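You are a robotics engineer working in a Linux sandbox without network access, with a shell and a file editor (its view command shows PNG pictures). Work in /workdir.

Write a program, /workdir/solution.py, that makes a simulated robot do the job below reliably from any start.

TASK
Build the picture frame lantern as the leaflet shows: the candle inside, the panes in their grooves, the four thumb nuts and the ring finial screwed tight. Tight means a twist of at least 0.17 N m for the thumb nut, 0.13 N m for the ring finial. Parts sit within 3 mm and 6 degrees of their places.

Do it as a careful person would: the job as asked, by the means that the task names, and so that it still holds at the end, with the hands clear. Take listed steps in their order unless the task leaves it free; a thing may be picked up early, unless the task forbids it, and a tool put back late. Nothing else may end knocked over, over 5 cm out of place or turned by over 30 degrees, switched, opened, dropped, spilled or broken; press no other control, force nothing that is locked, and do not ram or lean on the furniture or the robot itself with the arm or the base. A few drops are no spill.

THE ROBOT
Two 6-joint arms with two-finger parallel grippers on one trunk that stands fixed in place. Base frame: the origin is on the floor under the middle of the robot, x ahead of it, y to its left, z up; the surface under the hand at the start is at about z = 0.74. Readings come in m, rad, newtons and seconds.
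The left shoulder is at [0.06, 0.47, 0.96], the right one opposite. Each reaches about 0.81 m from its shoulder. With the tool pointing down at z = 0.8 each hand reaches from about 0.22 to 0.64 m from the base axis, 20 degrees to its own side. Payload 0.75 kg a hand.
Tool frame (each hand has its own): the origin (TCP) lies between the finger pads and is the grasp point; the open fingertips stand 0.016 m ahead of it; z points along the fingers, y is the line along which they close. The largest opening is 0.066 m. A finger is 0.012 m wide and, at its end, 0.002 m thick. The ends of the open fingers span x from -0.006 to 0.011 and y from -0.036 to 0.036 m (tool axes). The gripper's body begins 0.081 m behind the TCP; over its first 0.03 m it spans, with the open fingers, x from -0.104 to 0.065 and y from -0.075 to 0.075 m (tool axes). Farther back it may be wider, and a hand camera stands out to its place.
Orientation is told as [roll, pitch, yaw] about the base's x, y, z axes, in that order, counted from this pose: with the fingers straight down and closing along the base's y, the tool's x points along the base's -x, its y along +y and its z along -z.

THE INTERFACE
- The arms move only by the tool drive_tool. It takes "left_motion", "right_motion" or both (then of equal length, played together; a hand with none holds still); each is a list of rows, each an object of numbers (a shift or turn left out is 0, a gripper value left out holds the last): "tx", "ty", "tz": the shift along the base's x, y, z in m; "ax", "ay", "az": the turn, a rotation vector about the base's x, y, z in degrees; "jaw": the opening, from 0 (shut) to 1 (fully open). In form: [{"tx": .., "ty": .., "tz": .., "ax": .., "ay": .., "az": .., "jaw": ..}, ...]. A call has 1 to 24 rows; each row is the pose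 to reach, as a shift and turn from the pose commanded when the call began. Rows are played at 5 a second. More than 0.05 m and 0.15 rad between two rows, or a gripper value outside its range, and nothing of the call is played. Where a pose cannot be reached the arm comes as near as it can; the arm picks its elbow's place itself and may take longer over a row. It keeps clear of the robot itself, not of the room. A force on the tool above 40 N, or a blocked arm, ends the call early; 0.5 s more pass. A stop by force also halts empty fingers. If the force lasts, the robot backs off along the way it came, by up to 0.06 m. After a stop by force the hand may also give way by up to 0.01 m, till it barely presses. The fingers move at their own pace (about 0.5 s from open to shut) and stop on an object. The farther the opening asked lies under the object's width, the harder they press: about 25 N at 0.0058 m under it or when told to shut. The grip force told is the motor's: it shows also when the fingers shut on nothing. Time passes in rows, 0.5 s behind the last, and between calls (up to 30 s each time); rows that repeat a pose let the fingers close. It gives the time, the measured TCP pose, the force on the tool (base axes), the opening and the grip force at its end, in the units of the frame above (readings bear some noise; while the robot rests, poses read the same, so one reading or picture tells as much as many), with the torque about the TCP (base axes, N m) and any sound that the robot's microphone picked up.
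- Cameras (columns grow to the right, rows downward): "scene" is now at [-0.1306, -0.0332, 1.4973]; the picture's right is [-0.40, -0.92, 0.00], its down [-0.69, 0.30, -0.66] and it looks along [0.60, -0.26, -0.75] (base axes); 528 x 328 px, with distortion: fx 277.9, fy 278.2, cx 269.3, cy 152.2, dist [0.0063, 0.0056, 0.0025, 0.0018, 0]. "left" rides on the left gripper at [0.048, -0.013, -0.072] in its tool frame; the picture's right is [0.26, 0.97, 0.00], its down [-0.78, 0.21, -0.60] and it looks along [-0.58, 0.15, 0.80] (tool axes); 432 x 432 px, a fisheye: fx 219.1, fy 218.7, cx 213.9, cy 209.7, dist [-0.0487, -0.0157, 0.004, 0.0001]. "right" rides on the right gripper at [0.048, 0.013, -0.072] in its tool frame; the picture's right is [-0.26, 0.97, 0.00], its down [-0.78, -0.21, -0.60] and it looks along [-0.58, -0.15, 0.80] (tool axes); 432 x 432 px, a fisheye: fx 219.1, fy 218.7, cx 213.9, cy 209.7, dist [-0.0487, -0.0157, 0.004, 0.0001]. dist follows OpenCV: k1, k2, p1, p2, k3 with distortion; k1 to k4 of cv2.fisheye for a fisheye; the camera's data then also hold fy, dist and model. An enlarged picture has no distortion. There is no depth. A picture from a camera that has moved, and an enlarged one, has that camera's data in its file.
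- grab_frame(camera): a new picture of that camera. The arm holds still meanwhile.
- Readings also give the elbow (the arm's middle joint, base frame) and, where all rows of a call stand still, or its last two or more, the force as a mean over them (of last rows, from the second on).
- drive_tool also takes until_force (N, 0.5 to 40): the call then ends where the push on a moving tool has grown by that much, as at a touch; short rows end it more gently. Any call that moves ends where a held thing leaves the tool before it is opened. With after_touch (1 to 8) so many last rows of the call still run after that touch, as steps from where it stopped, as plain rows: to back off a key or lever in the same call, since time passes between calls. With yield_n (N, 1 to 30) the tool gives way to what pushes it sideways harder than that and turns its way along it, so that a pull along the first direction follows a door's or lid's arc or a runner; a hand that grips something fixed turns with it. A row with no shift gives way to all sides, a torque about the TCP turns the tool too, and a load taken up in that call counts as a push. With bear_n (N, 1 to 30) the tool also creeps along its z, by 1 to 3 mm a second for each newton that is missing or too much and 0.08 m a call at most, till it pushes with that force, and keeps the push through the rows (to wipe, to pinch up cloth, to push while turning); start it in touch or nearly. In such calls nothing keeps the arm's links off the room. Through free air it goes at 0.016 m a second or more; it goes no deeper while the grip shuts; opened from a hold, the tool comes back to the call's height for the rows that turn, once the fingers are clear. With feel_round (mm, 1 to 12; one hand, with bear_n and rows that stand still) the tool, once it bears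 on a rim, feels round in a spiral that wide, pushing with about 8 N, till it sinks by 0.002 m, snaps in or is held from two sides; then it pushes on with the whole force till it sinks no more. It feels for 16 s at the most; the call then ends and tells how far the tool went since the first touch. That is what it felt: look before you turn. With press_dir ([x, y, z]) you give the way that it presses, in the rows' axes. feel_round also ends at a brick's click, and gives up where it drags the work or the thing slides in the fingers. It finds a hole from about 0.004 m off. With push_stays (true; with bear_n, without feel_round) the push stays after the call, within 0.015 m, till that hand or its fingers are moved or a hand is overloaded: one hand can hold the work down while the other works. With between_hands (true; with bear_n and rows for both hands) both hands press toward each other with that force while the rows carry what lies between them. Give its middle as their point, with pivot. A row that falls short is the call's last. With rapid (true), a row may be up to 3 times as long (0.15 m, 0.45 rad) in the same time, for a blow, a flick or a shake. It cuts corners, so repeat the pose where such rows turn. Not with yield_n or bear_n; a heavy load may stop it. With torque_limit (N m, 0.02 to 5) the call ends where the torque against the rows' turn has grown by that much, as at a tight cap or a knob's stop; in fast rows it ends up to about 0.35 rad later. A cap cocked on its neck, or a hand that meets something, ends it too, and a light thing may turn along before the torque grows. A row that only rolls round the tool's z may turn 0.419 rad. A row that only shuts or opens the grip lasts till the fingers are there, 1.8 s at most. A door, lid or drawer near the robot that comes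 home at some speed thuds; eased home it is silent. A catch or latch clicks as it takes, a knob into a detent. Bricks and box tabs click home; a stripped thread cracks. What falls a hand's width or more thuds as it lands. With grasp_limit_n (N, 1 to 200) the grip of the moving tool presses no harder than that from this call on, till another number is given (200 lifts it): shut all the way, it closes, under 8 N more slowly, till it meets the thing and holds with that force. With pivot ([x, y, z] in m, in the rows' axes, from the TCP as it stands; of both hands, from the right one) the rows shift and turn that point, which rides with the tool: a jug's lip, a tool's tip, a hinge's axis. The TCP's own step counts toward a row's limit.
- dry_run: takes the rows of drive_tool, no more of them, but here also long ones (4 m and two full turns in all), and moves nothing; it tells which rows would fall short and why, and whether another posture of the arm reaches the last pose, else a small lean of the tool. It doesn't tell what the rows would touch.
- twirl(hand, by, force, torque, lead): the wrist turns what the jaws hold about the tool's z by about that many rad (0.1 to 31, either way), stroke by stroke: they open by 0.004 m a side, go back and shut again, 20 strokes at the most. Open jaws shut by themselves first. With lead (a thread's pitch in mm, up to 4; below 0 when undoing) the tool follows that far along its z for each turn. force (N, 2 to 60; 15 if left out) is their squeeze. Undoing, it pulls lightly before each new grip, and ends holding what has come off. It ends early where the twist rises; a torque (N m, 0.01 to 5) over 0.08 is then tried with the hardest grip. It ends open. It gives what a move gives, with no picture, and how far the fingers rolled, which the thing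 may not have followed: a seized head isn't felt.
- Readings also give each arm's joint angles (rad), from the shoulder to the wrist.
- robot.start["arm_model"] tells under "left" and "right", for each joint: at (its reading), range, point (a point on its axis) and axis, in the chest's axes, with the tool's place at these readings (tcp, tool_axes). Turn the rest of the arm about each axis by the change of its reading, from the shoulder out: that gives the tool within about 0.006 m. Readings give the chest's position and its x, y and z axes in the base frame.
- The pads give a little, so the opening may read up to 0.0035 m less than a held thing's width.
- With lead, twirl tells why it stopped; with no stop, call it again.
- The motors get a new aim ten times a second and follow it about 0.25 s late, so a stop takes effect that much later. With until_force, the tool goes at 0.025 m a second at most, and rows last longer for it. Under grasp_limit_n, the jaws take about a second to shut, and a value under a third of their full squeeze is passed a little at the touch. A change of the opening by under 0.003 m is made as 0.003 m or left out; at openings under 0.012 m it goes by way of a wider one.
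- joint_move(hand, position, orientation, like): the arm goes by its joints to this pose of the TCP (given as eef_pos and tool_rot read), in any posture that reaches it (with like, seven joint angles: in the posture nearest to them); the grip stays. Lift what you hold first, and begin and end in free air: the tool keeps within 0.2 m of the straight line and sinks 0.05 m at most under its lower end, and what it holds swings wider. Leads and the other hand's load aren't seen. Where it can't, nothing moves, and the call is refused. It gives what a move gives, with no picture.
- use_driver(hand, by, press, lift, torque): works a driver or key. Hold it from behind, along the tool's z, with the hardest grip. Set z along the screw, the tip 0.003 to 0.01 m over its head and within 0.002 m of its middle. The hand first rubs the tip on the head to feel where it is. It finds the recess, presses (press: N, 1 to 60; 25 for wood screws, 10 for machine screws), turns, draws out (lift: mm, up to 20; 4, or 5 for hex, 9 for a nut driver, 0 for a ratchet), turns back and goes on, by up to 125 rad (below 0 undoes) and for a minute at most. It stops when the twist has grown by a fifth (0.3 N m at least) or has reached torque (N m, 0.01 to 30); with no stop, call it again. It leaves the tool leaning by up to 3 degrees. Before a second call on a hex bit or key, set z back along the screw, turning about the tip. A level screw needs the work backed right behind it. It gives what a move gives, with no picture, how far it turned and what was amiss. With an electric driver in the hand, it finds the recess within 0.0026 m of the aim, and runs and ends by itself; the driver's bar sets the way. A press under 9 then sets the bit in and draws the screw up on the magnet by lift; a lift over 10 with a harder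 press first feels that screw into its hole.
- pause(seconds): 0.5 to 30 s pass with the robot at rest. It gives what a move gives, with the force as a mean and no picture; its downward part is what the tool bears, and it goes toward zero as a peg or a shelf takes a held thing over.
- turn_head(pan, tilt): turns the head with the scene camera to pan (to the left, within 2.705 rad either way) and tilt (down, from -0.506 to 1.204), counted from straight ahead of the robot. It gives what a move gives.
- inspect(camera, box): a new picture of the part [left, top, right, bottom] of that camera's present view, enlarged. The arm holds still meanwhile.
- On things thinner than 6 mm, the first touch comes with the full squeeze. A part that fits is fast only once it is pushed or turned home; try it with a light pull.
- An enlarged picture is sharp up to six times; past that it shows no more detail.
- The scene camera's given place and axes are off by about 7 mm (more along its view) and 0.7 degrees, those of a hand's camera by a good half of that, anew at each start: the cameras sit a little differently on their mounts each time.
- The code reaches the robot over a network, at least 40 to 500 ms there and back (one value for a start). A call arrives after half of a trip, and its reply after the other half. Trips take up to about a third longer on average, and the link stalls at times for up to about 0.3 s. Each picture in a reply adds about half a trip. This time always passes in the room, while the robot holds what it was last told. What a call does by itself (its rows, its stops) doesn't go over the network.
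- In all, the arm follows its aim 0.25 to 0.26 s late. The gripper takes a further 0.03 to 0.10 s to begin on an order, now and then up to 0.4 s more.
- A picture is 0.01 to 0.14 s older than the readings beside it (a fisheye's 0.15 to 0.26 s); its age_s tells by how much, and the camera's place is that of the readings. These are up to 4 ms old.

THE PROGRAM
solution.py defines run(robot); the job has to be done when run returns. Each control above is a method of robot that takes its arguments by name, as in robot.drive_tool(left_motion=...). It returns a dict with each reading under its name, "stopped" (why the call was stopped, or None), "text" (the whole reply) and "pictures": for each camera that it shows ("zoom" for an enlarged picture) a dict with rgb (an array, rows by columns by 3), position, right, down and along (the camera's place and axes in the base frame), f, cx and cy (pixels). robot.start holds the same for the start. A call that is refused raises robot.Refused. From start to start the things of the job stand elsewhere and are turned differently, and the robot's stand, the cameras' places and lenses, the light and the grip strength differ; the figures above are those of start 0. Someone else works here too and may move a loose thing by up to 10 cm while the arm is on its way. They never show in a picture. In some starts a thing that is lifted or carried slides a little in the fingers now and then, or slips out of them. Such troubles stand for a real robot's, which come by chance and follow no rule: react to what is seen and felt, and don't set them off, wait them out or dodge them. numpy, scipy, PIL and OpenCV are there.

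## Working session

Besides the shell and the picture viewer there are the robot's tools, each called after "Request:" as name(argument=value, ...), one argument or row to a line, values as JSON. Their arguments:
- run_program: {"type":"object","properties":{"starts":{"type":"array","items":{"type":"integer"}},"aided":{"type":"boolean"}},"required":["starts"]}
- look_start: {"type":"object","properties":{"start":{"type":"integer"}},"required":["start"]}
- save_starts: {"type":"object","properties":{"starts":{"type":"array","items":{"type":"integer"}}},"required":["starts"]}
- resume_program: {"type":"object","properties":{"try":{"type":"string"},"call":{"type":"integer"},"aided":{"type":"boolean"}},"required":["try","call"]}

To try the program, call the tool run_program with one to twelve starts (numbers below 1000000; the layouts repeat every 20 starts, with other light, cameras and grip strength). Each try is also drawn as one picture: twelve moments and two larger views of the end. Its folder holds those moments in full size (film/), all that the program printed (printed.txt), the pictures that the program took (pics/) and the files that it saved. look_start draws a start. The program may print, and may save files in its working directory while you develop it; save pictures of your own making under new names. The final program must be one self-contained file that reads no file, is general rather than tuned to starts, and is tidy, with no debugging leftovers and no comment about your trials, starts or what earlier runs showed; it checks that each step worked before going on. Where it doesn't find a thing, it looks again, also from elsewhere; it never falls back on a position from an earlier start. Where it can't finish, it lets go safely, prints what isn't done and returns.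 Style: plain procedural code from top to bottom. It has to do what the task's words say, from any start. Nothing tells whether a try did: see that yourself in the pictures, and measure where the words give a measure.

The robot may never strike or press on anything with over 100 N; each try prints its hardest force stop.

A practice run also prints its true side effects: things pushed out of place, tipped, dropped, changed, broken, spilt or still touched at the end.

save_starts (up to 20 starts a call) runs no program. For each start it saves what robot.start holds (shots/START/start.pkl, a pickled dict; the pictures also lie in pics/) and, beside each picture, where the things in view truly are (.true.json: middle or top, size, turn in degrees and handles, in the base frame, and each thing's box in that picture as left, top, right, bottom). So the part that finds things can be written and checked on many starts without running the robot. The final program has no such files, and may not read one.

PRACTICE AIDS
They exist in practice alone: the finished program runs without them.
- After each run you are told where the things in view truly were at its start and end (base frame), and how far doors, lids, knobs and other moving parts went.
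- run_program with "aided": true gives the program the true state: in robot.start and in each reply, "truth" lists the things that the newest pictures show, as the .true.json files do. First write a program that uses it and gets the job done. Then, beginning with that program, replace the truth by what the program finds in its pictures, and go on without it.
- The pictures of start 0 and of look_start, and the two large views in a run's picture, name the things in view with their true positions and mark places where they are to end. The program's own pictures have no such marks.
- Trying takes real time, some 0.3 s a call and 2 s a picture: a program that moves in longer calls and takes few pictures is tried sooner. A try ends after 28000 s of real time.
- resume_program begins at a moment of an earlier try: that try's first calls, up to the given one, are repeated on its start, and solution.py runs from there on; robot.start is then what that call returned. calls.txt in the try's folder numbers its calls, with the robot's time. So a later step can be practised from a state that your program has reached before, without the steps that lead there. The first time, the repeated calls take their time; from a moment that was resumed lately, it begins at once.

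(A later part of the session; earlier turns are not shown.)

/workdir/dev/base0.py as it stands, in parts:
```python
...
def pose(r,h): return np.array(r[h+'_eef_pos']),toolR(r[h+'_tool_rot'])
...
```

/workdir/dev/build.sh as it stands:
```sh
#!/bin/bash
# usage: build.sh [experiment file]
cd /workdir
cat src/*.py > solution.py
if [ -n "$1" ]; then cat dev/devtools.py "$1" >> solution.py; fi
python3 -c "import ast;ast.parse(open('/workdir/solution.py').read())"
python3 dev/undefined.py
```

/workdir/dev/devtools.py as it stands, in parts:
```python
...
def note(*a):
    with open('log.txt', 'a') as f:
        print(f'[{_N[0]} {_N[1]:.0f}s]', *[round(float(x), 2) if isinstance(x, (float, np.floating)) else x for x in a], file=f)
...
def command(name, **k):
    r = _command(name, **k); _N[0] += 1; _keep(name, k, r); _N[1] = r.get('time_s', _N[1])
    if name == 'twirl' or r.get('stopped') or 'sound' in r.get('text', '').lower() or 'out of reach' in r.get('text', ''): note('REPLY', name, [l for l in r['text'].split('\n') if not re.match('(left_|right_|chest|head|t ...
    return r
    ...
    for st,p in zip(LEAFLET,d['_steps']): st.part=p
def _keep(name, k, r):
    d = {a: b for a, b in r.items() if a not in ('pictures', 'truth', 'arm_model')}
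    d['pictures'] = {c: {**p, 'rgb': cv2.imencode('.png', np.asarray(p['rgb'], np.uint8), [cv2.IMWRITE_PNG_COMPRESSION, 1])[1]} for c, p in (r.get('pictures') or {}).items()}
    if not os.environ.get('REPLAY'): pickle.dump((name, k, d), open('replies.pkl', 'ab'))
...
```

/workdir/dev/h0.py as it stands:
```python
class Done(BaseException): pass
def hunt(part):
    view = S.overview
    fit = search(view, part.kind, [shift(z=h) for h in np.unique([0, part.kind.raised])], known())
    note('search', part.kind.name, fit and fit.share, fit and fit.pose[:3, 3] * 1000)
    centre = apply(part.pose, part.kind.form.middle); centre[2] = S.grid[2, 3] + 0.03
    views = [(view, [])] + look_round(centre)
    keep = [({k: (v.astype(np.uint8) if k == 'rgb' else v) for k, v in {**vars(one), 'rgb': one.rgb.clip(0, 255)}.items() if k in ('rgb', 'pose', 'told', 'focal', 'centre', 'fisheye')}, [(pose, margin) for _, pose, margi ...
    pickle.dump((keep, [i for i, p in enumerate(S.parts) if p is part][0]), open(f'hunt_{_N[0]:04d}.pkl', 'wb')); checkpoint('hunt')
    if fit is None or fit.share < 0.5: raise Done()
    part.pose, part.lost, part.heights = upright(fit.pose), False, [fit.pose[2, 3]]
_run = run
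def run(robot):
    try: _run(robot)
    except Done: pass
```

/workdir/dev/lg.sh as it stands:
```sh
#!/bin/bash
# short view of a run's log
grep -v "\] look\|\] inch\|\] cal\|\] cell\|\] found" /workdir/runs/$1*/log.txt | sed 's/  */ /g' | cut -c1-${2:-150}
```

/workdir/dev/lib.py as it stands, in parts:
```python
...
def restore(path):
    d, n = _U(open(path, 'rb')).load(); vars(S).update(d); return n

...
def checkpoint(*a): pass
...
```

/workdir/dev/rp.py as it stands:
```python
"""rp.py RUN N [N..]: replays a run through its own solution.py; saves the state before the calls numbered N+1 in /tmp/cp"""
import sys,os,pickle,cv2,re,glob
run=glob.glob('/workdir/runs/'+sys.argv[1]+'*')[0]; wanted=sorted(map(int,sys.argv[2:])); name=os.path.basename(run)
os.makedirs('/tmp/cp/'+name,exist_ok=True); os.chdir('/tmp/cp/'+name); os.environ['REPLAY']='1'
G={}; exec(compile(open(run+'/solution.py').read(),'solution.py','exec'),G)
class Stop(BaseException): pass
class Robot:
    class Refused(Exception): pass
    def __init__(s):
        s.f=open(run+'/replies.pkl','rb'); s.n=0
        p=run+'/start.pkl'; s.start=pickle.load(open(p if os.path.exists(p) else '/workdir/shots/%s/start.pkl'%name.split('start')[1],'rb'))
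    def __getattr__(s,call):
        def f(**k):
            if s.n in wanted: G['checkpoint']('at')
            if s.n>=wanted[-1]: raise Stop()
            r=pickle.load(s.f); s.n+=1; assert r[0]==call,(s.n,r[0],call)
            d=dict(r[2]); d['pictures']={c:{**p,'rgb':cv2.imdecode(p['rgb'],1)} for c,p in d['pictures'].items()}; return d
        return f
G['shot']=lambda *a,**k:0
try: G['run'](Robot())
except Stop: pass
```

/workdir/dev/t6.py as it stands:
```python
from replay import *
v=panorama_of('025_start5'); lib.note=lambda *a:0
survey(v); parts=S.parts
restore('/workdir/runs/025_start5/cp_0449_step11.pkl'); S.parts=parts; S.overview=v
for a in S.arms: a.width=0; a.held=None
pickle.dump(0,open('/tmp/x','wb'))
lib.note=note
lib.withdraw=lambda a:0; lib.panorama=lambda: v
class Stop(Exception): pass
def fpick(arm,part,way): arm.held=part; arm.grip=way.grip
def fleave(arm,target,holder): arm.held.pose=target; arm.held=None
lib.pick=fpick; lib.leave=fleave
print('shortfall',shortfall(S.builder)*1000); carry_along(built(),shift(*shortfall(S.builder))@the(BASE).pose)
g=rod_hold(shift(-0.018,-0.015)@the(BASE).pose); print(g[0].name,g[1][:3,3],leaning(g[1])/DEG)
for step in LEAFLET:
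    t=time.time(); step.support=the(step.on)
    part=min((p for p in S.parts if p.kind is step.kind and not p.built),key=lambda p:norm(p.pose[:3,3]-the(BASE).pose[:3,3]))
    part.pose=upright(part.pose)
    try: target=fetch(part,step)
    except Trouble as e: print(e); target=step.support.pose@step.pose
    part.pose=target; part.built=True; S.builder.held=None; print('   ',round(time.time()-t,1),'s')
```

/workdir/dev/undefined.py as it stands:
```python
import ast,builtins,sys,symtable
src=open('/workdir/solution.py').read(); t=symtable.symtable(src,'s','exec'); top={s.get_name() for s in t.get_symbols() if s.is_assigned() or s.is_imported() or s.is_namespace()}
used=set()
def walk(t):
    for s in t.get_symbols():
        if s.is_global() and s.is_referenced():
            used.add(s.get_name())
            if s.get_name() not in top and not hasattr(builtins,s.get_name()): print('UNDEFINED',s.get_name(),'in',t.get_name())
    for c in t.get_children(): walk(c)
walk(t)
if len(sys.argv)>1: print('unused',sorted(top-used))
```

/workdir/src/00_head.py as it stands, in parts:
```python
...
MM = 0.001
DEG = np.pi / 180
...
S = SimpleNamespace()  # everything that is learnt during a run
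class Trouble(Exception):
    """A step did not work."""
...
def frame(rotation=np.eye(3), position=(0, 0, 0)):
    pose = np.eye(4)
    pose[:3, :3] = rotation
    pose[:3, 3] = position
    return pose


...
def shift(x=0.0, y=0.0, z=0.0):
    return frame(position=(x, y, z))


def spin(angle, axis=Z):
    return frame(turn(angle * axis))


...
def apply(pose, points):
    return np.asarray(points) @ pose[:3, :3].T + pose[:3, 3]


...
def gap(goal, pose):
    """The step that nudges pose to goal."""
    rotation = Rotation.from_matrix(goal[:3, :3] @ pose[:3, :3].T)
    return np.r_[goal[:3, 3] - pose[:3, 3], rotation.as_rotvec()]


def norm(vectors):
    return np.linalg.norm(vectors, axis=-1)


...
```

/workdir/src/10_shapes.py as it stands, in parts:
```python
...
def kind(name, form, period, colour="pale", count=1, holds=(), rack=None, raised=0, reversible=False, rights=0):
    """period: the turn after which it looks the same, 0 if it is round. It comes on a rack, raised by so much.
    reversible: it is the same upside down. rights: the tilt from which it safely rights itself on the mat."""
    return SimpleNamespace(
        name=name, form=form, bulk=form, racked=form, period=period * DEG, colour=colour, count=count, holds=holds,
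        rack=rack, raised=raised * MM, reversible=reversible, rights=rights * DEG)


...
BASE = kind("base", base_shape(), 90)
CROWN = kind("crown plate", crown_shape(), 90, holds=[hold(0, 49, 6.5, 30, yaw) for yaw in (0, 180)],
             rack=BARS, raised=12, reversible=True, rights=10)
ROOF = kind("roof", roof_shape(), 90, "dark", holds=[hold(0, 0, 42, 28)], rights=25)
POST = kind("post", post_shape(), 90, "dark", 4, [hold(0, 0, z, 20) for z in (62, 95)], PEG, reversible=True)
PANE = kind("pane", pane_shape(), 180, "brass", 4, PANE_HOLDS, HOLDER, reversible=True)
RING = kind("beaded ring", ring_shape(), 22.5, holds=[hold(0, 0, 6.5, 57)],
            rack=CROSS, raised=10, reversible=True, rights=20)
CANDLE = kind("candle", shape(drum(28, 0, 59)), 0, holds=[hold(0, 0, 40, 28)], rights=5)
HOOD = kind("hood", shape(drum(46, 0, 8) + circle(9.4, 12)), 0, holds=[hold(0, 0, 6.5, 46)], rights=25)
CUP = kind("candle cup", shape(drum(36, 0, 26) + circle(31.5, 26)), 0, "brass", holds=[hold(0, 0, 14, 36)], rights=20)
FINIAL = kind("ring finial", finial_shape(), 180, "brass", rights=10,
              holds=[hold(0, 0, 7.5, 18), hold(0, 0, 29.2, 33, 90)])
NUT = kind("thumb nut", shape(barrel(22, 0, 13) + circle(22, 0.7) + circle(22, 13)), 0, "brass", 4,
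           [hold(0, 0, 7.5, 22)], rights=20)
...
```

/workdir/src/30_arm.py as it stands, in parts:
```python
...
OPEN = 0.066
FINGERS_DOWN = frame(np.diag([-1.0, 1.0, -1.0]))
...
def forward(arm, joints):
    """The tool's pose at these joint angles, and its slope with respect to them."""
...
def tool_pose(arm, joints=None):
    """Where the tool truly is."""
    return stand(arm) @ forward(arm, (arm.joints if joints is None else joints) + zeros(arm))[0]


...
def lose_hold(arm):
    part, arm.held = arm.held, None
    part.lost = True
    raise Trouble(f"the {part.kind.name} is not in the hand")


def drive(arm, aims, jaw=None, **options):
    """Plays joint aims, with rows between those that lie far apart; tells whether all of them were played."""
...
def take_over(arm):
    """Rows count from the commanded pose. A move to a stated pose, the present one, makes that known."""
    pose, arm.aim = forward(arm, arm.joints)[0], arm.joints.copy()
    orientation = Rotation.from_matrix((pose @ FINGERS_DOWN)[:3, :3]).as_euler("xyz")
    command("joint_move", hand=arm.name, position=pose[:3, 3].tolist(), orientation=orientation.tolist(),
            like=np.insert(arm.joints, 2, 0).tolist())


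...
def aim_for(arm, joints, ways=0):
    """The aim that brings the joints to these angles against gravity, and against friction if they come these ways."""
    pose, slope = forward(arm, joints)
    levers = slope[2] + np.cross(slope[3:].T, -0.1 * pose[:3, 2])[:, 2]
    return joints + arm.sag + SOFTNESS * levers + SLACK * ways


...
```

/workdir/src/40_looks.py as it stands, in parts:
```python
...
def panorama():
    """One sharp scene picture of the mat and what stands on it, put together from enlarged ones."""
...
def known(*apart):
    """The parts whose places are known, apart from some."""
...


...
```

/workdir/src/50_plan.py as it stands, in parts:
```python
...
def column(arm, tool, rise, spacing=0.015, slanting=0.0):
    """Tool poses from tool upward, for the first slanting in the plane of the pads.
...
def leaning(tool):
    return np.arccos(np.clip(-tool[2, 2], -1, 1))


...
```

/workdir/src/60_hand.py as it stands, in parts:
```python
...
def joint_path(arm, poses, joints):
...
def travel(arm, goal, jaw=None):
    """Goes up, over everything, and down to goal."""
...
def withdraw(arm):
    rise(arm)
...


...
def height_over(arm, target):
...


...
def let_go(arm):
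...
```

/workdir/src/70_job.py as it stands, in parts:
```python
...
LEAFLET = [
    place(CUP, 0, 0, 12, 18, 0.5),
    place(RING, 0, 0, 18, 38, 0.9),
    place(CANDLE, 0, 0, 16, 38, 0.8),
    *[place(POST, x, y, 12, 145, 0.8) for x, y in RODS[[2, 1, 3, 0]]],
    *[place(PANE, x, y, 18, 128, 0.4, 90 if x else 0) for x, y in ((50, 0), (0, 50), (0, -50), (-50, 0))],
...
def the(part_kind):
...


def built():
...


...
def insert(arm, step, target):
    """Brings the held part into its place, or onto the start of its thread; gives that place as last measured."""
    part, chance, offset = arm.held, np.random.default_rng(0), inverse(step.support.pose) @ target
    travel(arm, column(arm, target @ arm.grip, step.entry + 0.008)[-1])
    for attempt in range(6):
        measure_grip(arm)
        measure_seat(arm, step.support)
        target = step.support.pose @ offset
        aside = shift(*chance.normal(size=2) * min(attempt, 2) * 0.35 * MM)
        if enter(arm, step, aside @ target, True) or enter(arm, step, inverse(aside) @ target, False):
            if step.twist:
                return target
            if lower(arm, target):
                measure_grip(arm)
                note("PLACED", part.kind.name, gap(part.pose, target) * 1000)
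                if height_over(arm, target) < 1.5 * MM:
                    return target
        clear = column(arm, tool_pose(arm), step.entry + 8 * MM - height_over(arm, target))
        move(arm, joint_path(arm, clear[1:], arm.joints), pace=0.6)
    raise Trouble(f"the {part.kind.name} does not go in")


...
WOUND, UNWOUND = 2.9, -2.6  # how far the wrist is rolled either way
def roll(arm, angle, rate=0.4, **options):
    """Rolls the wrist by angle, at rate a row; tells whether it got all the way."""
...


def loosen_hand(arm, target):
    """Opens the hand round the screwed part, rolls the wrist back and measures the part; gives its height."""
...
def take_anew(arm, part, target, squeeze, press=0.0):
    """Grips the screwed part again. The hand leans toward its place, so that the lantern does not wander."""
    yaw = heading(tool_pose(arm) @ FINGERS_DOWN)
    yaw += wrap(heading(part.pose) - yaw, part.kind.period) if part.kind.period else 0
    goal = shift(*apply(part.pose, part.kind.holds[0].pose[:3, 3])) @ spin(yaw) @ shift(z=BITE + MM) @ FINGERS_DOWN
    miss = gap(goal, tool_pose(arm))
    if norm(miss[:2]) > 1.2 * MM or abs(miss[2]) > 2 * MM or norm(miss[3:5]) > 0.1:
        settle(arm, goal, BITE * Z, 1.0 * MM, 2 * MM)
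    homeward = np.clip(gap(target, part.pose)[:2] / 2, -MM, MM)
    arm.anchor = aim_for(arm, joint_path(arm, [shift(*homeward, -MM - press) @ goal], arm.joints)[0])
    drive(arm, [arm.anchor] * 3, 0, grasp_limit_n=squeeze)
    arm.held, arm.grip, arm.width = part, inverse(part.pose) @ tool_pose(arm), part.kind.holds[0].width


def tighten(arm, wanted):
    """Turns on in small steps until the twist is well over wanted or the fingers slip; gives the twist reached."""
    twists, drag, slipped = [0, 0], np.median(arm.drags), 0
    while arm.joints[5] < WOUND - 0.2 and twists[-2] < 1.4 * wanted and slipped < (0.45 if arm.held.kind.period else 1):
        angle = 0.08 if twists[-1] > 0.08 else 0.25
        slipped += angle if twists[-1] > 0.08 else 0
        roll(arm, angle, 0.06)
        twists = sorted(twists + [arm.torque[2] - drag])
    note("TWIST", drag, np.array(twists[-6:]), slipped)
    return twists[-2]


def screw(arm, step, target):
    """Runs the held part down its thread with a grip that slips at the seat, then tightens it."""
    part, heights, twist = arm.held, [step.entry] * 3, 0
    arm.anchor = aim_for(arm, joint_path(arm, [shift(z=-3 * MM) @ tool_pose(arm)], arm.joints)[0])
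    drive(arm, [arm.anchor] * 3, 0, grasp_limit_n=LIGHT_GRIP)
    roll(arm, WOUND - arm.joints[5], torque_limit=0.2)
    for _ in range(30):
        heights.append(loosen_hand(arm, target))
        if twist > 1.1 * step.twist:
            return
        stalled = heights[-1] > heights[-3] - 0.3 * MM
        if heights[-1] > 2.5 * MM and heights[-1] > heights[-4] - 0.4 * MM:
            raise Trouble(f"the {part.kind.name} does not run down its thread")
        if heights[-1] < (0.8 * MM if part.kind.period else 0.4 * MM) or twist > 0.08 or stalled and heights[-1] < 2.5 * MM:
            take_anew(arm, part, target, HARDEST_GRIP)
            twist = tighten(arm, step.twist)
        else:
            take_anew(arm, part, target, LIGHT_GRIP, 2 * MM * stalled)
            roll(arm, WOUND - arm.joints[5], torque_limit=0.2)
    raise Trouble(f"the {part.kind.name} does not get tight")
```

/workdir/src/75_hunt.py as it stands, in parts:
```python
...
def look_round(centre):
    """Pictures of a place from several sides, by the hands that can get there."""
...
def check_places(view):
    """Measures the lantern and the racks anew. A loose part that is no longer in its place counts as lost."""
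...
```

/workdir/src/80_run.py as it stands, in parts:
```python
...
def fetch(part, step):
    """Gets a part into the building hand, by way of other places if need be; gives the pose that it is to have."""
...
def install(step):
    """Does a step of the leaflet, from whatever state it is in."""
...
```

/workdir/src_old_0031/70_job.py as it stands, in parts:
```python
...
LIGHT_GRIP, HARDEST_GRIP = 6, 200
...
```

```bash
cd /workdir && cat > dev/sub.py <<'EOF'
def sub(path,a,b,count=1):
    path='/workdir/'+path; s=open(path).read(); assert a in s,(path,a); open(path,'w').write(s.replace(a,b,count))
def between(path,a,b,new):
    path='/workdir/'+path; s=open(path).read(); i=s.index(a); j=s.index(b,i) if b else len(s); open(path,'w').write(s[:i]+new+s[j:])
EOF
cd dev && python3 - <<'EOF'
from sub import *
sub('src/70_job.py','travel(arm, column(arm, target @ arm.grip, step.entry + 0.008)[-1])','travel(arm, column(arm, target @ arm.grip, step.entry + 0.025)[-1])')
sub('src/70_job.py','norm(miss[3:5]) > 0.1:','norm(miss[3:5]) > 0.05:')
between('src/70_job.py','def tighten',None,'''def tighten(arm, wanted):
    """Turns on in small steps until the twist is well over wanted or the fingers slip; gives the twist reached."""
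    twists, drag, slipped = [0, 0], np.median(arm.drags), 0
    most_slip = 0.45 if arm.held.kind is FINIAL else 1.0
    while arm.joints[5] < WOUND - 0.2 and twists[-2] < 1.4 * wanted and slipped < most_slip:
        angle = 0.08 if twists[-1] > 0.08 else min(most_slip / 2, WOUND - arm.joints[5])
        slipped += angle if twists[-1] > 0.08 else 0
        roll(arm, angle, most_slip / 8)
        twists = sorted(twists + [arm.torque[2] - drag])
    note("TWIST", drag, np.array(twists[-6:]), slipped)
    return twists[-2]


def screw(arm, step, target):
    """Runs the held part down its thread with a light grip, then tightens it."""
    part, heights, twist = arm.held, [step.entry] * 3, 0
    arm.anchor = aim_for(arm, joint_path(arm, [shift(z=-3 * MM) @ tool_pose(arm)], arm.joints)[0])
    drive(arm, [arm.anchor] * 3, 0, grasp_limit_n=LIGHT_GRIP)
    if leaning(tool_pose(arm)) < 3 * DEG and height_over(arm, target) > 3 * MM:
        roll(arm, WOUND - arm.joints[5], torque_limit=0.2)
    for _ in range(30):
        heights.append(loosen_hand(arm, target))
        if twist > 1.1 * step.twist and heights[-1] < 1.8 * MM:
            return
        stalled = heights[-1] > heights[-3] - 0.3 * MM
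        if heights[-1] > 2.5 * MM and heights[-1] > heights[-4] - 0.4 * MM:
            raise Trouble(f"the {part.kind.name} does not run down its thread")
        if min(heights[-2:]) < 1.5 * MM or twist > 0.08 or stalled and heights[-1] < 2.5 * MM:
            take_anew(arm, part, target, HARDEST_GRIP)
            twist = tighten(arm, step.twist)
        else:
            take_anew(arm, part, target, LIGHT_GRIP, 2 * MM * stalled)
            roll(arm, WOUND - arm.joints[5], torque_limit=0.2)
    raise Trouble(f"the {part.kind.name} does not get tight")
''')
sub('dev/devtools.py','def _keep(name, k, r):','''_set_up = set_up
def set_up(robot):
    if not os.environ.get('REPLAY'): pickle.dump({k: v for k, v in robot.start.items() if k != 'truth'}, open('start.pkl', 'wb'))
    _set_up(robot)
def _keep(name, k, r):''')
EOF
cd ..; dev/build.sh dev/h0.py; cd dev; time python3 t6.py; ls ../runs/034_start24/cp* | tail -12; ls ../runs/034_start25/cp* | tail -6
```

```text
shortfall [-16.37 -13.93  -0.  ]
right [-0.05 -0.05  0.15] 0.0
RELAY candle cup left [ 0.27 -0.05  0.75] 0.15 False True False 0.0 0.0
PLAN candle cup 0.09 -14.55 0.45 0.0
    1.9 s
PLAN beaded ring 1.16 11.84 0.45 5.0
    0.3 s
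RELAY candle left [ 0.27 -0.05  0.75] 0.0 False True False 0.0 0.0
PLAN candle 0.01 0.45 0.45 0.0
    0.5 s
PLAN post 2.82 0.06 0.45 10.0
    0.3 s
PLAN post 0.01 0.36 0.45 0.0
    0.1 s
PLAN post 0.01 0.02 0.45 0.0
    0.1 s
PLAN post 0.01 0.73 0.45 0.0
    0.1 s
PLAN pane 2.13 0.39 -89.55 0.0
    0.2 s
PLAN pane 0.91 0.33 0.45 0.0
    0.1 s
PLAN pane 0.01 0.13 0.45 0.0
    0.1 s
PLAN pane 0.48 0.27 -89.55 0.0
    0.1 s
RELAY crown plate left [ 0.31 -0.19  0.75] 12.1 False True False 35.0 35.0
PLAN crown plate 0.48 -89.55 0.45 0.0
    2.2 s
PLAN thumb nut 2.03 0.01 0.45 0.0
    0.1 s
PLAN thumb nut 0.01 0.0 0.45 0.0
    0.1 s
PLAN thumb nut 0.01 0.0 0.45 0.0
    0.1 s
PLAN thumb nut 0.01 0.01 0.45 0.0
    0.1 s
PLAN roof 8.33 0.54 0.45 30.0
    0.3 s
PLAN hood 0.01 -0.01 0.45 0.0
    0.1 s
PLAN ring finial 0.48 90.0 0.45 0.0
    0.1 s
../runs/034_start24/cp_0845_screw.pkl
../runs/034_start24/cp_0896_step16.pkl
../runs/034_start24/cp_0908_fetched.pkl
../runs/034_start24/cp_0932_step17.pkl
../runs/034_start24/cp_0943_fetched.pkl
../runs/034_start24/cp_0958_step18.pkl
../runs/034_start24/cp_0995_hunt.pkl
../runs/034_start24/cp_1032_hunt.pkl
../runs/034_start24/cp_1069_hunt.pkl
../runs/034_start24/cp_1106_hunt.pkl
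../runs/034_start24/cp_1143_hunt.pkl
../runs/034_start24/cp_1180_hunt.pkl
../runs/034_start25/cp_0443_step11.pkl
../runs/034_start25/cp_0488_fetched.pkl
../runs/034_start25/cp_0503_step12.pkl
../runs/034_start25/cp_0514_fetched.pkl
../runs/034_start25/cp_0525_screw.pkl
../runs/034_start25/cp_0596_hunt.pkl
real	0m44.248s
user	0m45.308s
sys	0m0.308s
```

```bash
cd /workdir && cat > dev/r1.py <<'EOF'
exec(open('/workdir/dev/h0.py').read().split('_run = run')[0])
def ortho(p):
    l, _, r = np.linalg.svd(p[:3, :3]); return frame(l @ r, p[:3, 3])
def run(robot):
    restore('/workdir/runs/034_start24/cp_0958_step18.pkl'); S.robot = robot
    for p in S.parts: p.pose = ortho(p.pose)
    for step in LEAFLET[:18]: step.support = the(step.on)
    S.parts[0].pose[2, 3] = S.grid[2, 3]
    try: install(LEAFLET[18])
    except Trouble as e: note('TROUBLE', e)
    checkpoint('end'); withdraw(S.builder)
EOF
dev/build.sh dev/r1.py; cd dev; python3 - <<'EOF'
from lib import *
restore('/workdir/runs/034_start24/cp_0958_step18.pkl')
for p in built(): print(p.kind.name,p.pose[:3,3]*1000,np.linalg.det(p.pose)**(1/3))
EOF
```

```text
base [ 436.04 -178.74  744.93] 0.9968879489806218
crown plate [ 436.26 -178.81  872.65] 0.9968879476813438
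roof [ 436.64 -178.23  874.09] 0.9886364126556172
post [ 388.79 -126.5   757.02] 0.9968879489788397
post [ 483.33 -230.99  756.79] 0.996887948980028
post [ 383.64 -225.82  756.97] 0.9968879489752749
post [ 488.48 -131.67  756.84] 0.9968879489804238
pane [ 386.22 -176.16  762.98] 0.9968879485475294
pane [ 433.49 -228.4   762.87] 0.9968879488362576
pane [ 438.65 -129.09  762.91] 0.9968879489325005
pane [ 485.92 -181.33  762.8 ] 0.9968879489645815
beaded ring [ 436.07 -178.75  762.89] 0.9968879489805998
candle [ 436.07 -178.74  760.89] 0.9968879489805559
hood [ 436.6  -178.27  922.44] 0.9811325181937248
candle cup [ 436.06 -178.74  756.9 ] 0.9968879489806146
thumb nut [ 488.7  -131.74  880.57] 0.9968879489806218
thumb nut [ 483.55 -231.06  880.52] 0.996887948980622
thumb nut [ 383.85 -225.89  880.7 ] 0.9968879489806218
thumb nut [ 389.   -126.57  880.75] 0.9968879489806217
```

Request:
resume_program(
  try="034_start24",
  call=958,
)

```text
start 24: the program ran to its end; ended at 2035 s after 148 calls; force stops 0; side effects: none; picture: runs/036_start24/film.png
truly, at the start (base frame, m): candle cup middle [0.353, 0.108, 0.759], turned -90.0 degrees; beaded ring middle [0.383, 0.008, 0.761], turned -90.0 degrees; unlit candle middle [0.353, 0.188, 0.776], turned -90.0 degrees; grooved post middle [0.368, -0.297, 0.804], turned -90.0 degrees; framed pane middle [0.488, -0.316, 0.8], turned 0.0 degrees; grooved post middle [0.368, -0.357, 0.804], turned -90.0 degrees; framed pane middle [0.488, -0.371, 0.8], turned 0.0 degrees; grooved post middle [0.368, -0.417, 0.804], turned -90.0 degrees; framed pane middle [0.488, -0.426, 0.8], turned 0.0 degrees; grooved post middle [0.368, -0.477, 0.804], turned -90.0 degrees; framed pane middle [0.488,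 -0.481, 0.8], turned 0.0 degrees; lantern crown plate middle [0.478, 0.158, 0.762], turned -90.0 degrees; lantern roof middle [0.498, 0.008, 0.781], turned -90.0 degrees; round hood middle [0.288, 0.008, 0.752], turned -90.0 degrees; thumb nut middle [0.283, -0.297, 0.754], turned -90.0 degrees; thumb nut middle [0.283, -0.357, 0.754], turned -90.0 degrees
truly, at the end (base frame, m): candle cup middle [0.434, -0.165, 0.771], turned -99.0 degrees; beaded ring middle [0.433, -0.164, 0.769], turned -105.0 degrees; unlit candle middle [0.433, -0.165, 0.792], turned -94.0 degrees; grooved post middle [0.485, -0.118, 0.816], turned -91.0 degrees; framed pane middle [0.483, -0.168, 0.818], turned -93.0 degrees; grooved post middle [0.481, -0.218, 0.816], turned -92.0 degrees; grooved post middle [0.386, -0.113, 0.816], turned -93.0 degrees; framed pane middle [0.431, -0.216, 0.818], turned -3.0 degrees; grooved post middle [0.381, -0.213, 0.816], turned -94.0 degrees; framed pane middle [0.383, -0.163, 0.818], turned -93.0 degrees; lantern crown plate middle [0.433, -0.166, 0.878], turned -93.0 degrees; lantern roof middle [0.433, -0.166, 0.91], turned -94.0 degrees; round hood middle [0.434, -0.166, 0.93], turned -95.0 degrees; thumb nut middle [0.485, -0.118, 0.89], turned 97.0 degrees; thumb nut middle [0.481, -0.218, 0.89], turned 87.0 degrees; thumb nut middle [0.385, -0.113, 0.89], turned 105.0 degrees
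```

```bash
cd /workdir; ls runs | tail -3; dev/lg.sh 036 150 | grep -v "\] roll\|\] fit" | head -80; dev/lg.sh 036 150 | tail -32
```

```text
034_start26
034_start27
036_start24
[958 0s] PLAN ring finial 0.49 89.78 -2.68 0.0
[965 1790s] settle 0 [ 0.97 0.17 0.55 6.06 -0.38 -2.87] [-1.18 -1.96 -2.25 0.52 -1.31 -0.86]
[966 1792s] closed ring finial 16.5 32.6
[968 1792s] grip [-0.18 0.14 -2.09 -1.6 -5.55 -6.23]
[974 1804s] in hand ring finial [0.61 0.61] 77 [-0.09 -0.03 -0.04 -0.8 2.37 -0.48]
[976 1804s] seat [0.61 0.69] [-0.22 -0.15 -0.02 0.71 -0.95 -1.17]
[977 1810s] settle 0 [ 0.16 -0.45 -1.47 4.96 1.73 -3.02] [-3.08 -1.67 -1.68 3.55 -0.89 -1.33]
[978 1813s] dip [ 0.1 -0.11 -3.34 4.78 4.04 0.97] [-0.4 -0.2 7.8]
[983 1822s] HEIGHT [ 0.83 -0.03 4.48 -2.28 0.71 973.32]
[984 1825s] settle 0 [-0.67 0.12 -0.4 -2.23 1.9 -1.54] [-2.29 -1.18 -1.66 3.21 0.33 0.43]
[989 1833s] HEIGHT [ 0.26 -0.23 4.83 0.8 2.69 -2145.07]
[994 1842s] HEIGHT [ -0.01 -0.32 4.2 -2.24 0.78 905.48]
[999 1851s] HEIGHT [ 0.09 -0.41 3.58 0.81 2.69 -2150.87]
[1000 1854s] settle 0 [ 0.27 0.37 -1.24 -2.38 -3.11 -0.28] [-1.14 -0.23 -0.69 0.88 -2.16 2.09]
[1005 1862s] HEIGHT [ 0.33 -0.18 3.04 -2.31 0.65 1024.83]
[1006 1865s] settle 0 [-0.9 -0.66 0.91 -5.28 4.6 1.25] [-0.76 0.2 -3.21 0.12 4.27 1.85]
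[1007 1867s] settle 1 [-0.06 1.19 -0.2 3.79 -0.77 0.83] [-0.2 0.42 -3.17 1.63 2.22 1.68]
[1012 1875s] HEIGHT [ 0.08 -0.77 2.53 0.22 2.6 -1739.76]
[1017 1885s] HEIGHT [ 1.09 0.44 1.74 -2.3 0.66 1014.37]
[1022 1894s] HEIGHT [ 0.29 -0.23 1.41 0.79 2.69 -2143.1 ]
[1038 1922s] TWIST 0.04 [0.04 0.04 0.04 0.05 0.06 0.06] 0
[1041 1926s] HEIGHT [ 0.6 -0.03 1.03 -2.28 0.7 979.66]
[1056 1952s] TWIST 0.04 [0.04 0.05 0.05 0.05 0.05 0.06] 0
[1059 1956s] HEIGHT [ 1. 0.7 0.37 0.56 2.66 -1980.22]
[1075 1983s] TWIST 0.04 [0.03 0.04 0.04 0.04 0.05 0.07] 0
[1078 1987s] HEIGHT [ 1.07 0.89 -0.2 -2.35 0.55 1113.52]
[1086 1999s] TWIST 0.04 [0.02 0.03 0.03 0.03 0.08 0.09] 0.48
[1088 2000s] HEIGHT [ 1.19 0.94 -0.25 -2.05 1.1 592.77]
[1096 2013s] TWIST 0.04 [0.03 0.09 0.11 0.17 0.21 0.22] 0.32
[1099 2017s] HEIGHT [ 0.25 -0.47 -0.19 -1.53 1.71 -109.39]
[1102 2020s] seat [0.75 0.72] [ 0.82 0.03 -0.06 -1.69 0.81 -25.51]
[1070 1975s] roll 0.23 True 1.62 [0.01 0.05 0.07] [-2. -1.6 0.5] 16.6 33.4
[1071 1976s] roll 0.23 True 1.84 [ 0.01 -0.04 0.07] [-2.1 -1.7 -0.9] 16.6 32.6
[1072 1978s] roll 0.23 True 2.07 [ 0.05 -0.1 0.06] [-2.1 -1.1 0.2] 16.6 32.9
[1073 1980s] roll 0.23 True 2.29 [ 0.03 -0.1 0.06] [-2.3 -1.6 0.3] 16.6 32.9
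[1074 1981s] roll 0.23 True 2.52 [ 0.07 -0.15 0.08] [-2. -1.2 -0.1] 16.6 33.0
[1075 1983s] roll 0.23 True 2.75 [ 0.01 -0.09 0.06] [-0.5 -1.2 0.7] 16.6 33.2
[1075 1983s] TWIST 0.04 [0.03 0.04 0.04 0.04 0.05 0.07] 0
[1077 1987s] roll -3.14 True -0.38 [ 0.03 -0.02 -0.05] [ 0. 0.4 -0.5] 47.7 0.0
[1078 1987s] fit ring finial [0.71] [ -0.58 0.83 0.28 2.41 -0.27 166.96]
[1078 1987s] HEIGHT [ 1.07 0.89 -0.2 -2.35 0.55 1113.52]
[1080 1991s] roll 0.23 True -0.36 [ 0.03 -0.09 0.13] [-3.1 -1.7 -0.7] 16.8 33.3
[1081 1992s] roll 0.08 True -0.28 [-0.13 0.06 0.07] [ 0.4 -0.7 0.2] 16.8 33.1
[1082 1993s] roll 0.08 True -0.2 [ 0.05 -0.12 0.12] [-2. -2.4 1.1] 16.8 33.0
[1083 1995s] roll 0.08 True -0.12 [-0.08 0.14 0.07] [0.4 0.2 1. ] 16.8 32.6
[1084 1996s] roll 0.08 True -0.04 [-0.07 0.14 0.07] [1.9 1.7 4.9] 16.8 33.2
[1085 1997s] roll 0.08 True 0.04 [ 0.01 -0.16 0.06] [-1. -0.7 0.2] 16.8 33.0
[1086 1999s] roll 0.08 True 0.12 [-0.18 0.03 0.05] [-0.5 0.1 2.3] 16.8 32.9
[1086 1999s] TWIST 0.04 [0.02 0.03 0.03 0.03 0.08 0.09] 0.48
[1088 2000s] fit ring finial [0.69] [ 0.23 0.04 -0.05 0.31 -2.15 163.64]
[1088 2000s] HEIGHT [ 1.19 0.94 -0.25 -2.05 1.1 592.77]
[1090 2004s] roll 0.23 True 0.16 [ 0.06 -0.13 0.07] [-2.4 -1.8 -0.8] 16.8 33.1
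[1091 2006s] roll 0.23 True 0.38 [-0.13 -0.02 0.07] [-1.4 -0.9 0.4] 16.8 32.9
[1092 2008s] roll 0.23 True 0.61 [-0.18 0.06 0.13] [ 1. 0.5 -0.1] 16.8 33.1
[1093 2009s] roll 0.08 True 0.69 [-0.06 0.09 0.15] [-1.5 -1.9 0. ] 16.8 33.0
[1094 2010s] roll 0.08 True 0.77 [-0.13 0.13 0.21] [1.6 0.7 5.2] 16.8 33.0
[1095 2012s] roll 0.08 True 0.84 [ 0.04 -0.07 0.25] [-0.8 -1.5 -0.4] 16.8 33.0
[1096 2013s] roll 0.08 True 0.93 [ 0.01 -0.05 0.26] [-1.1 -1.2 -0.1] 16.9 33.3
[1096 2013s] TWIST 0.04 [0.03 0.09 0.11 0.17 0.21 0.22] 0.32
[1098 2017s] roll -3.14 True -2.2 [-0.03 0.04 -0.06] [ 0.3 -0.3 0.7] 47.9 0.1
[1099 2017s] fit ring finial [0.69] [ -0.98 -1.13 0. -1.32 1.35 274.38]
[1099 2017s] HEIGHT [ 0.25 -0.47 -0.19 -1.53 1.71 -109.39]
[1102 2020s] seat [0.75 0.72] [ 0.82 0.03 -0.06 -1.69 0.81 -25.51]
```

View /workdir/runs/036_start24/film.png

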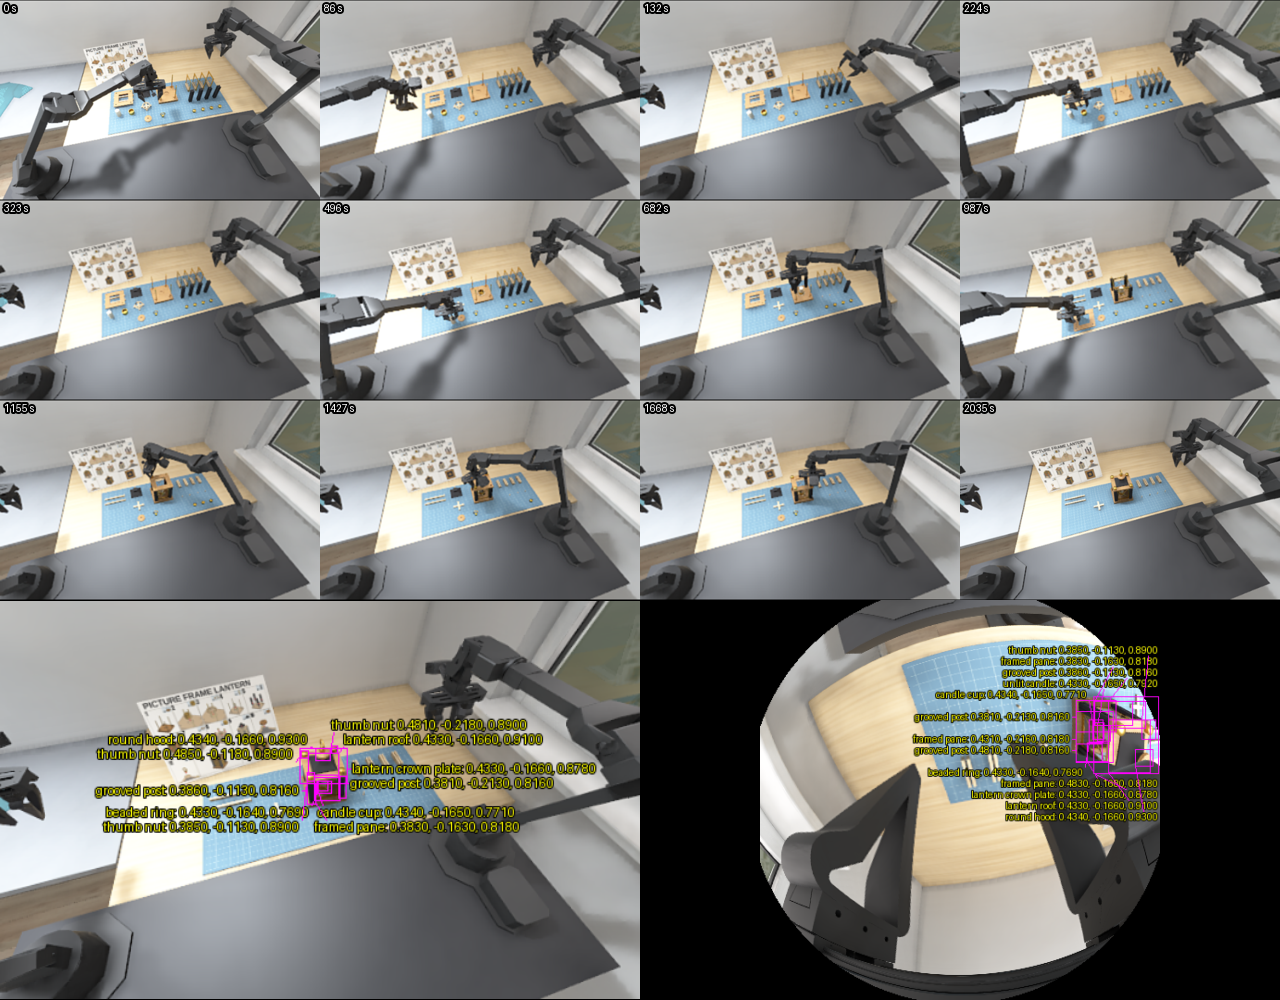

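```bash
cd /workdir && cat > dev/inject.py <<'EOF'

_play = play; DROP_IN = [None]
def play(arm, aims, jaw, **options):
    """development only: opens the hand after so many carrying rows"""
    import inspect as _i
    carrying = arm.held is not None and DROP_IN[0] is not None and any(f.function in ('rise', 'travel') for f in _i.stack(0))
    if carrying and DROP_IN[0] >= len(aims): DROP_IN[0] -= len(aims)
    elif carrying:
        k, DROP_IN[0], start, rows = DROP_IN[0], None, forward(arm, arm.aim)[0], []
        for n, aim in enumerate((list(aims) + [aims[-1]] * 3)[:min(k + 3, 24)]):
            step = gap(forward(arm, aim)[0], start)
            rows.append(dict(zip(("tx", "ty", "tz", "ax", "ay", "az"), map(float, np.r_[step[:3], step[3:] / DEG]))))
            if n >= min(k, 21): rows[-1]['jaw'] = float(min((arm.width + 0.02) / OPEN, 1))
        command('drive_tool', **{arm.name + '_motion': rows}); arm.aim = arm.joints.copy()
        note('DROPPED', arm.held.kind.name, arm.held.pose[:3, 3] * 1000)
        lose_hold(arm)
    return _play(arm, aims, jaw, **options)
def ticket(name):
    os.makedirs('/tmp/tickets/' + name, exist_ok=True)
    for n in range(999):
        try: os.mkdir(f'/tmp/tickets/{name}/{n}'); return n
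        except FileExistsError: pass
def keep_views(views, part):
    keep = [({k: (v.clip(0, 255).astype(np.uint8) if k == 'rgb' else v) for k, v in vars(one).items() if k in ('rgb', 'pose', 'told', 'focal', 'centre', 'fisheye')}, [(pose, margin) for _, pose, margin in others]) for one, others in views]
    pickle.dump((keep, [i for i, p in enumerate(S.parts) if p is part][0]), open(f'hunt_{_N[0]:04d}.pkl', 'wb')); checkpoint('hunt')
EOF
cat dev/inject.py > dev/d1.py; cat >> dev/d1.py <<'EOF'
def body_map():
    arm = S.builder; out = []
    for one in S.arms:
        start = forward(one, one.aim)[0]
        for y in (-0.45, -0.3, -0.15, 0, 0.15):
            for lean in (0, 30, -30):
                rows = []
                for x in np.arange(0.30, 0.155, -0.01):
                    goal = shift(x, y * (1 if one.name == 'right' else -1), 0.765) @ spin(lean * DEG, Y) @ FINGERS_DOWN
                    step = gap(goal, start); rows.append(dict(zip(("tx", "ty", "tz", "ax", "ay", "az"), map(float, np.r_[step[:3], step[3:] / DEG]))))
                try: out.append((one.name, y, lean, S.robot.dry_run(**{one.name + '_motion': rows})['text']))
                except S.robot.Refused as e: out.append((one.name, y, lean, str(e)))
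    pickle.dump(out, open('body.pkl', 'wb'))
def run(robot):
    n = ticket('d1'); chance = np.random.default_rng(n)
    sets = [(PANE, CUP, NUT, ROOF), (PANE, POST, RING, HOOD), (PANE, CANDLE, FINIAL, POST), (PANE, NUT, CROWN, PANE)]
    set_up(robot); note('TICKET', n)
    if n == 11: body_map()
    carry = 0
    for k in chance.permutation(4):
        part_kind = sets[n % 4][k]
        step = chance.choice([s for s in LEAFLET if s.kind is part_kind]); step.support = the(BASE)
        if step.on is ROOF: step.support = SimpleNamespace(pose=the(BASE).pose @ shift(z=0.129), kind=ROOF)
        part = chance.choice([p for p in known() if p.kind is part_kind])
        DROP_IN[0] = int(chance.integers(3, 26))
        try:
            target = fetch(part, step); arm = S.builder
            travel(arm, column(arm, target @ arm.grip, step.entry + 0.025)[-1])
            DROP_IN[0] = 0; travel(arm, shift(z=0.005) @ tool_pose(arm))
        except (Trouble, robot.Refused) as e: note('TROUBLE', e)
        DROP_IN[0] = None
        try:
            for arm in S.arms:
                take_over(arm); let_go(arm); withdraw(arm)
            part.lost = True; S.overview = panorama(); check_places(S.overview)
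            centre = apply(part.pose, part.kind.form.middle); centre[2] = S.grid[2, 3] + 0.03
            keep_views([(S.overview, [])] + look_round(centre), part)
        except (Trouble, robot.Refused) as e: note('TROUBLE2', e)
EOF
rm -rf /tmp/tickets; dev/build.sh dev/d1.py
```

```text
(no output)
```

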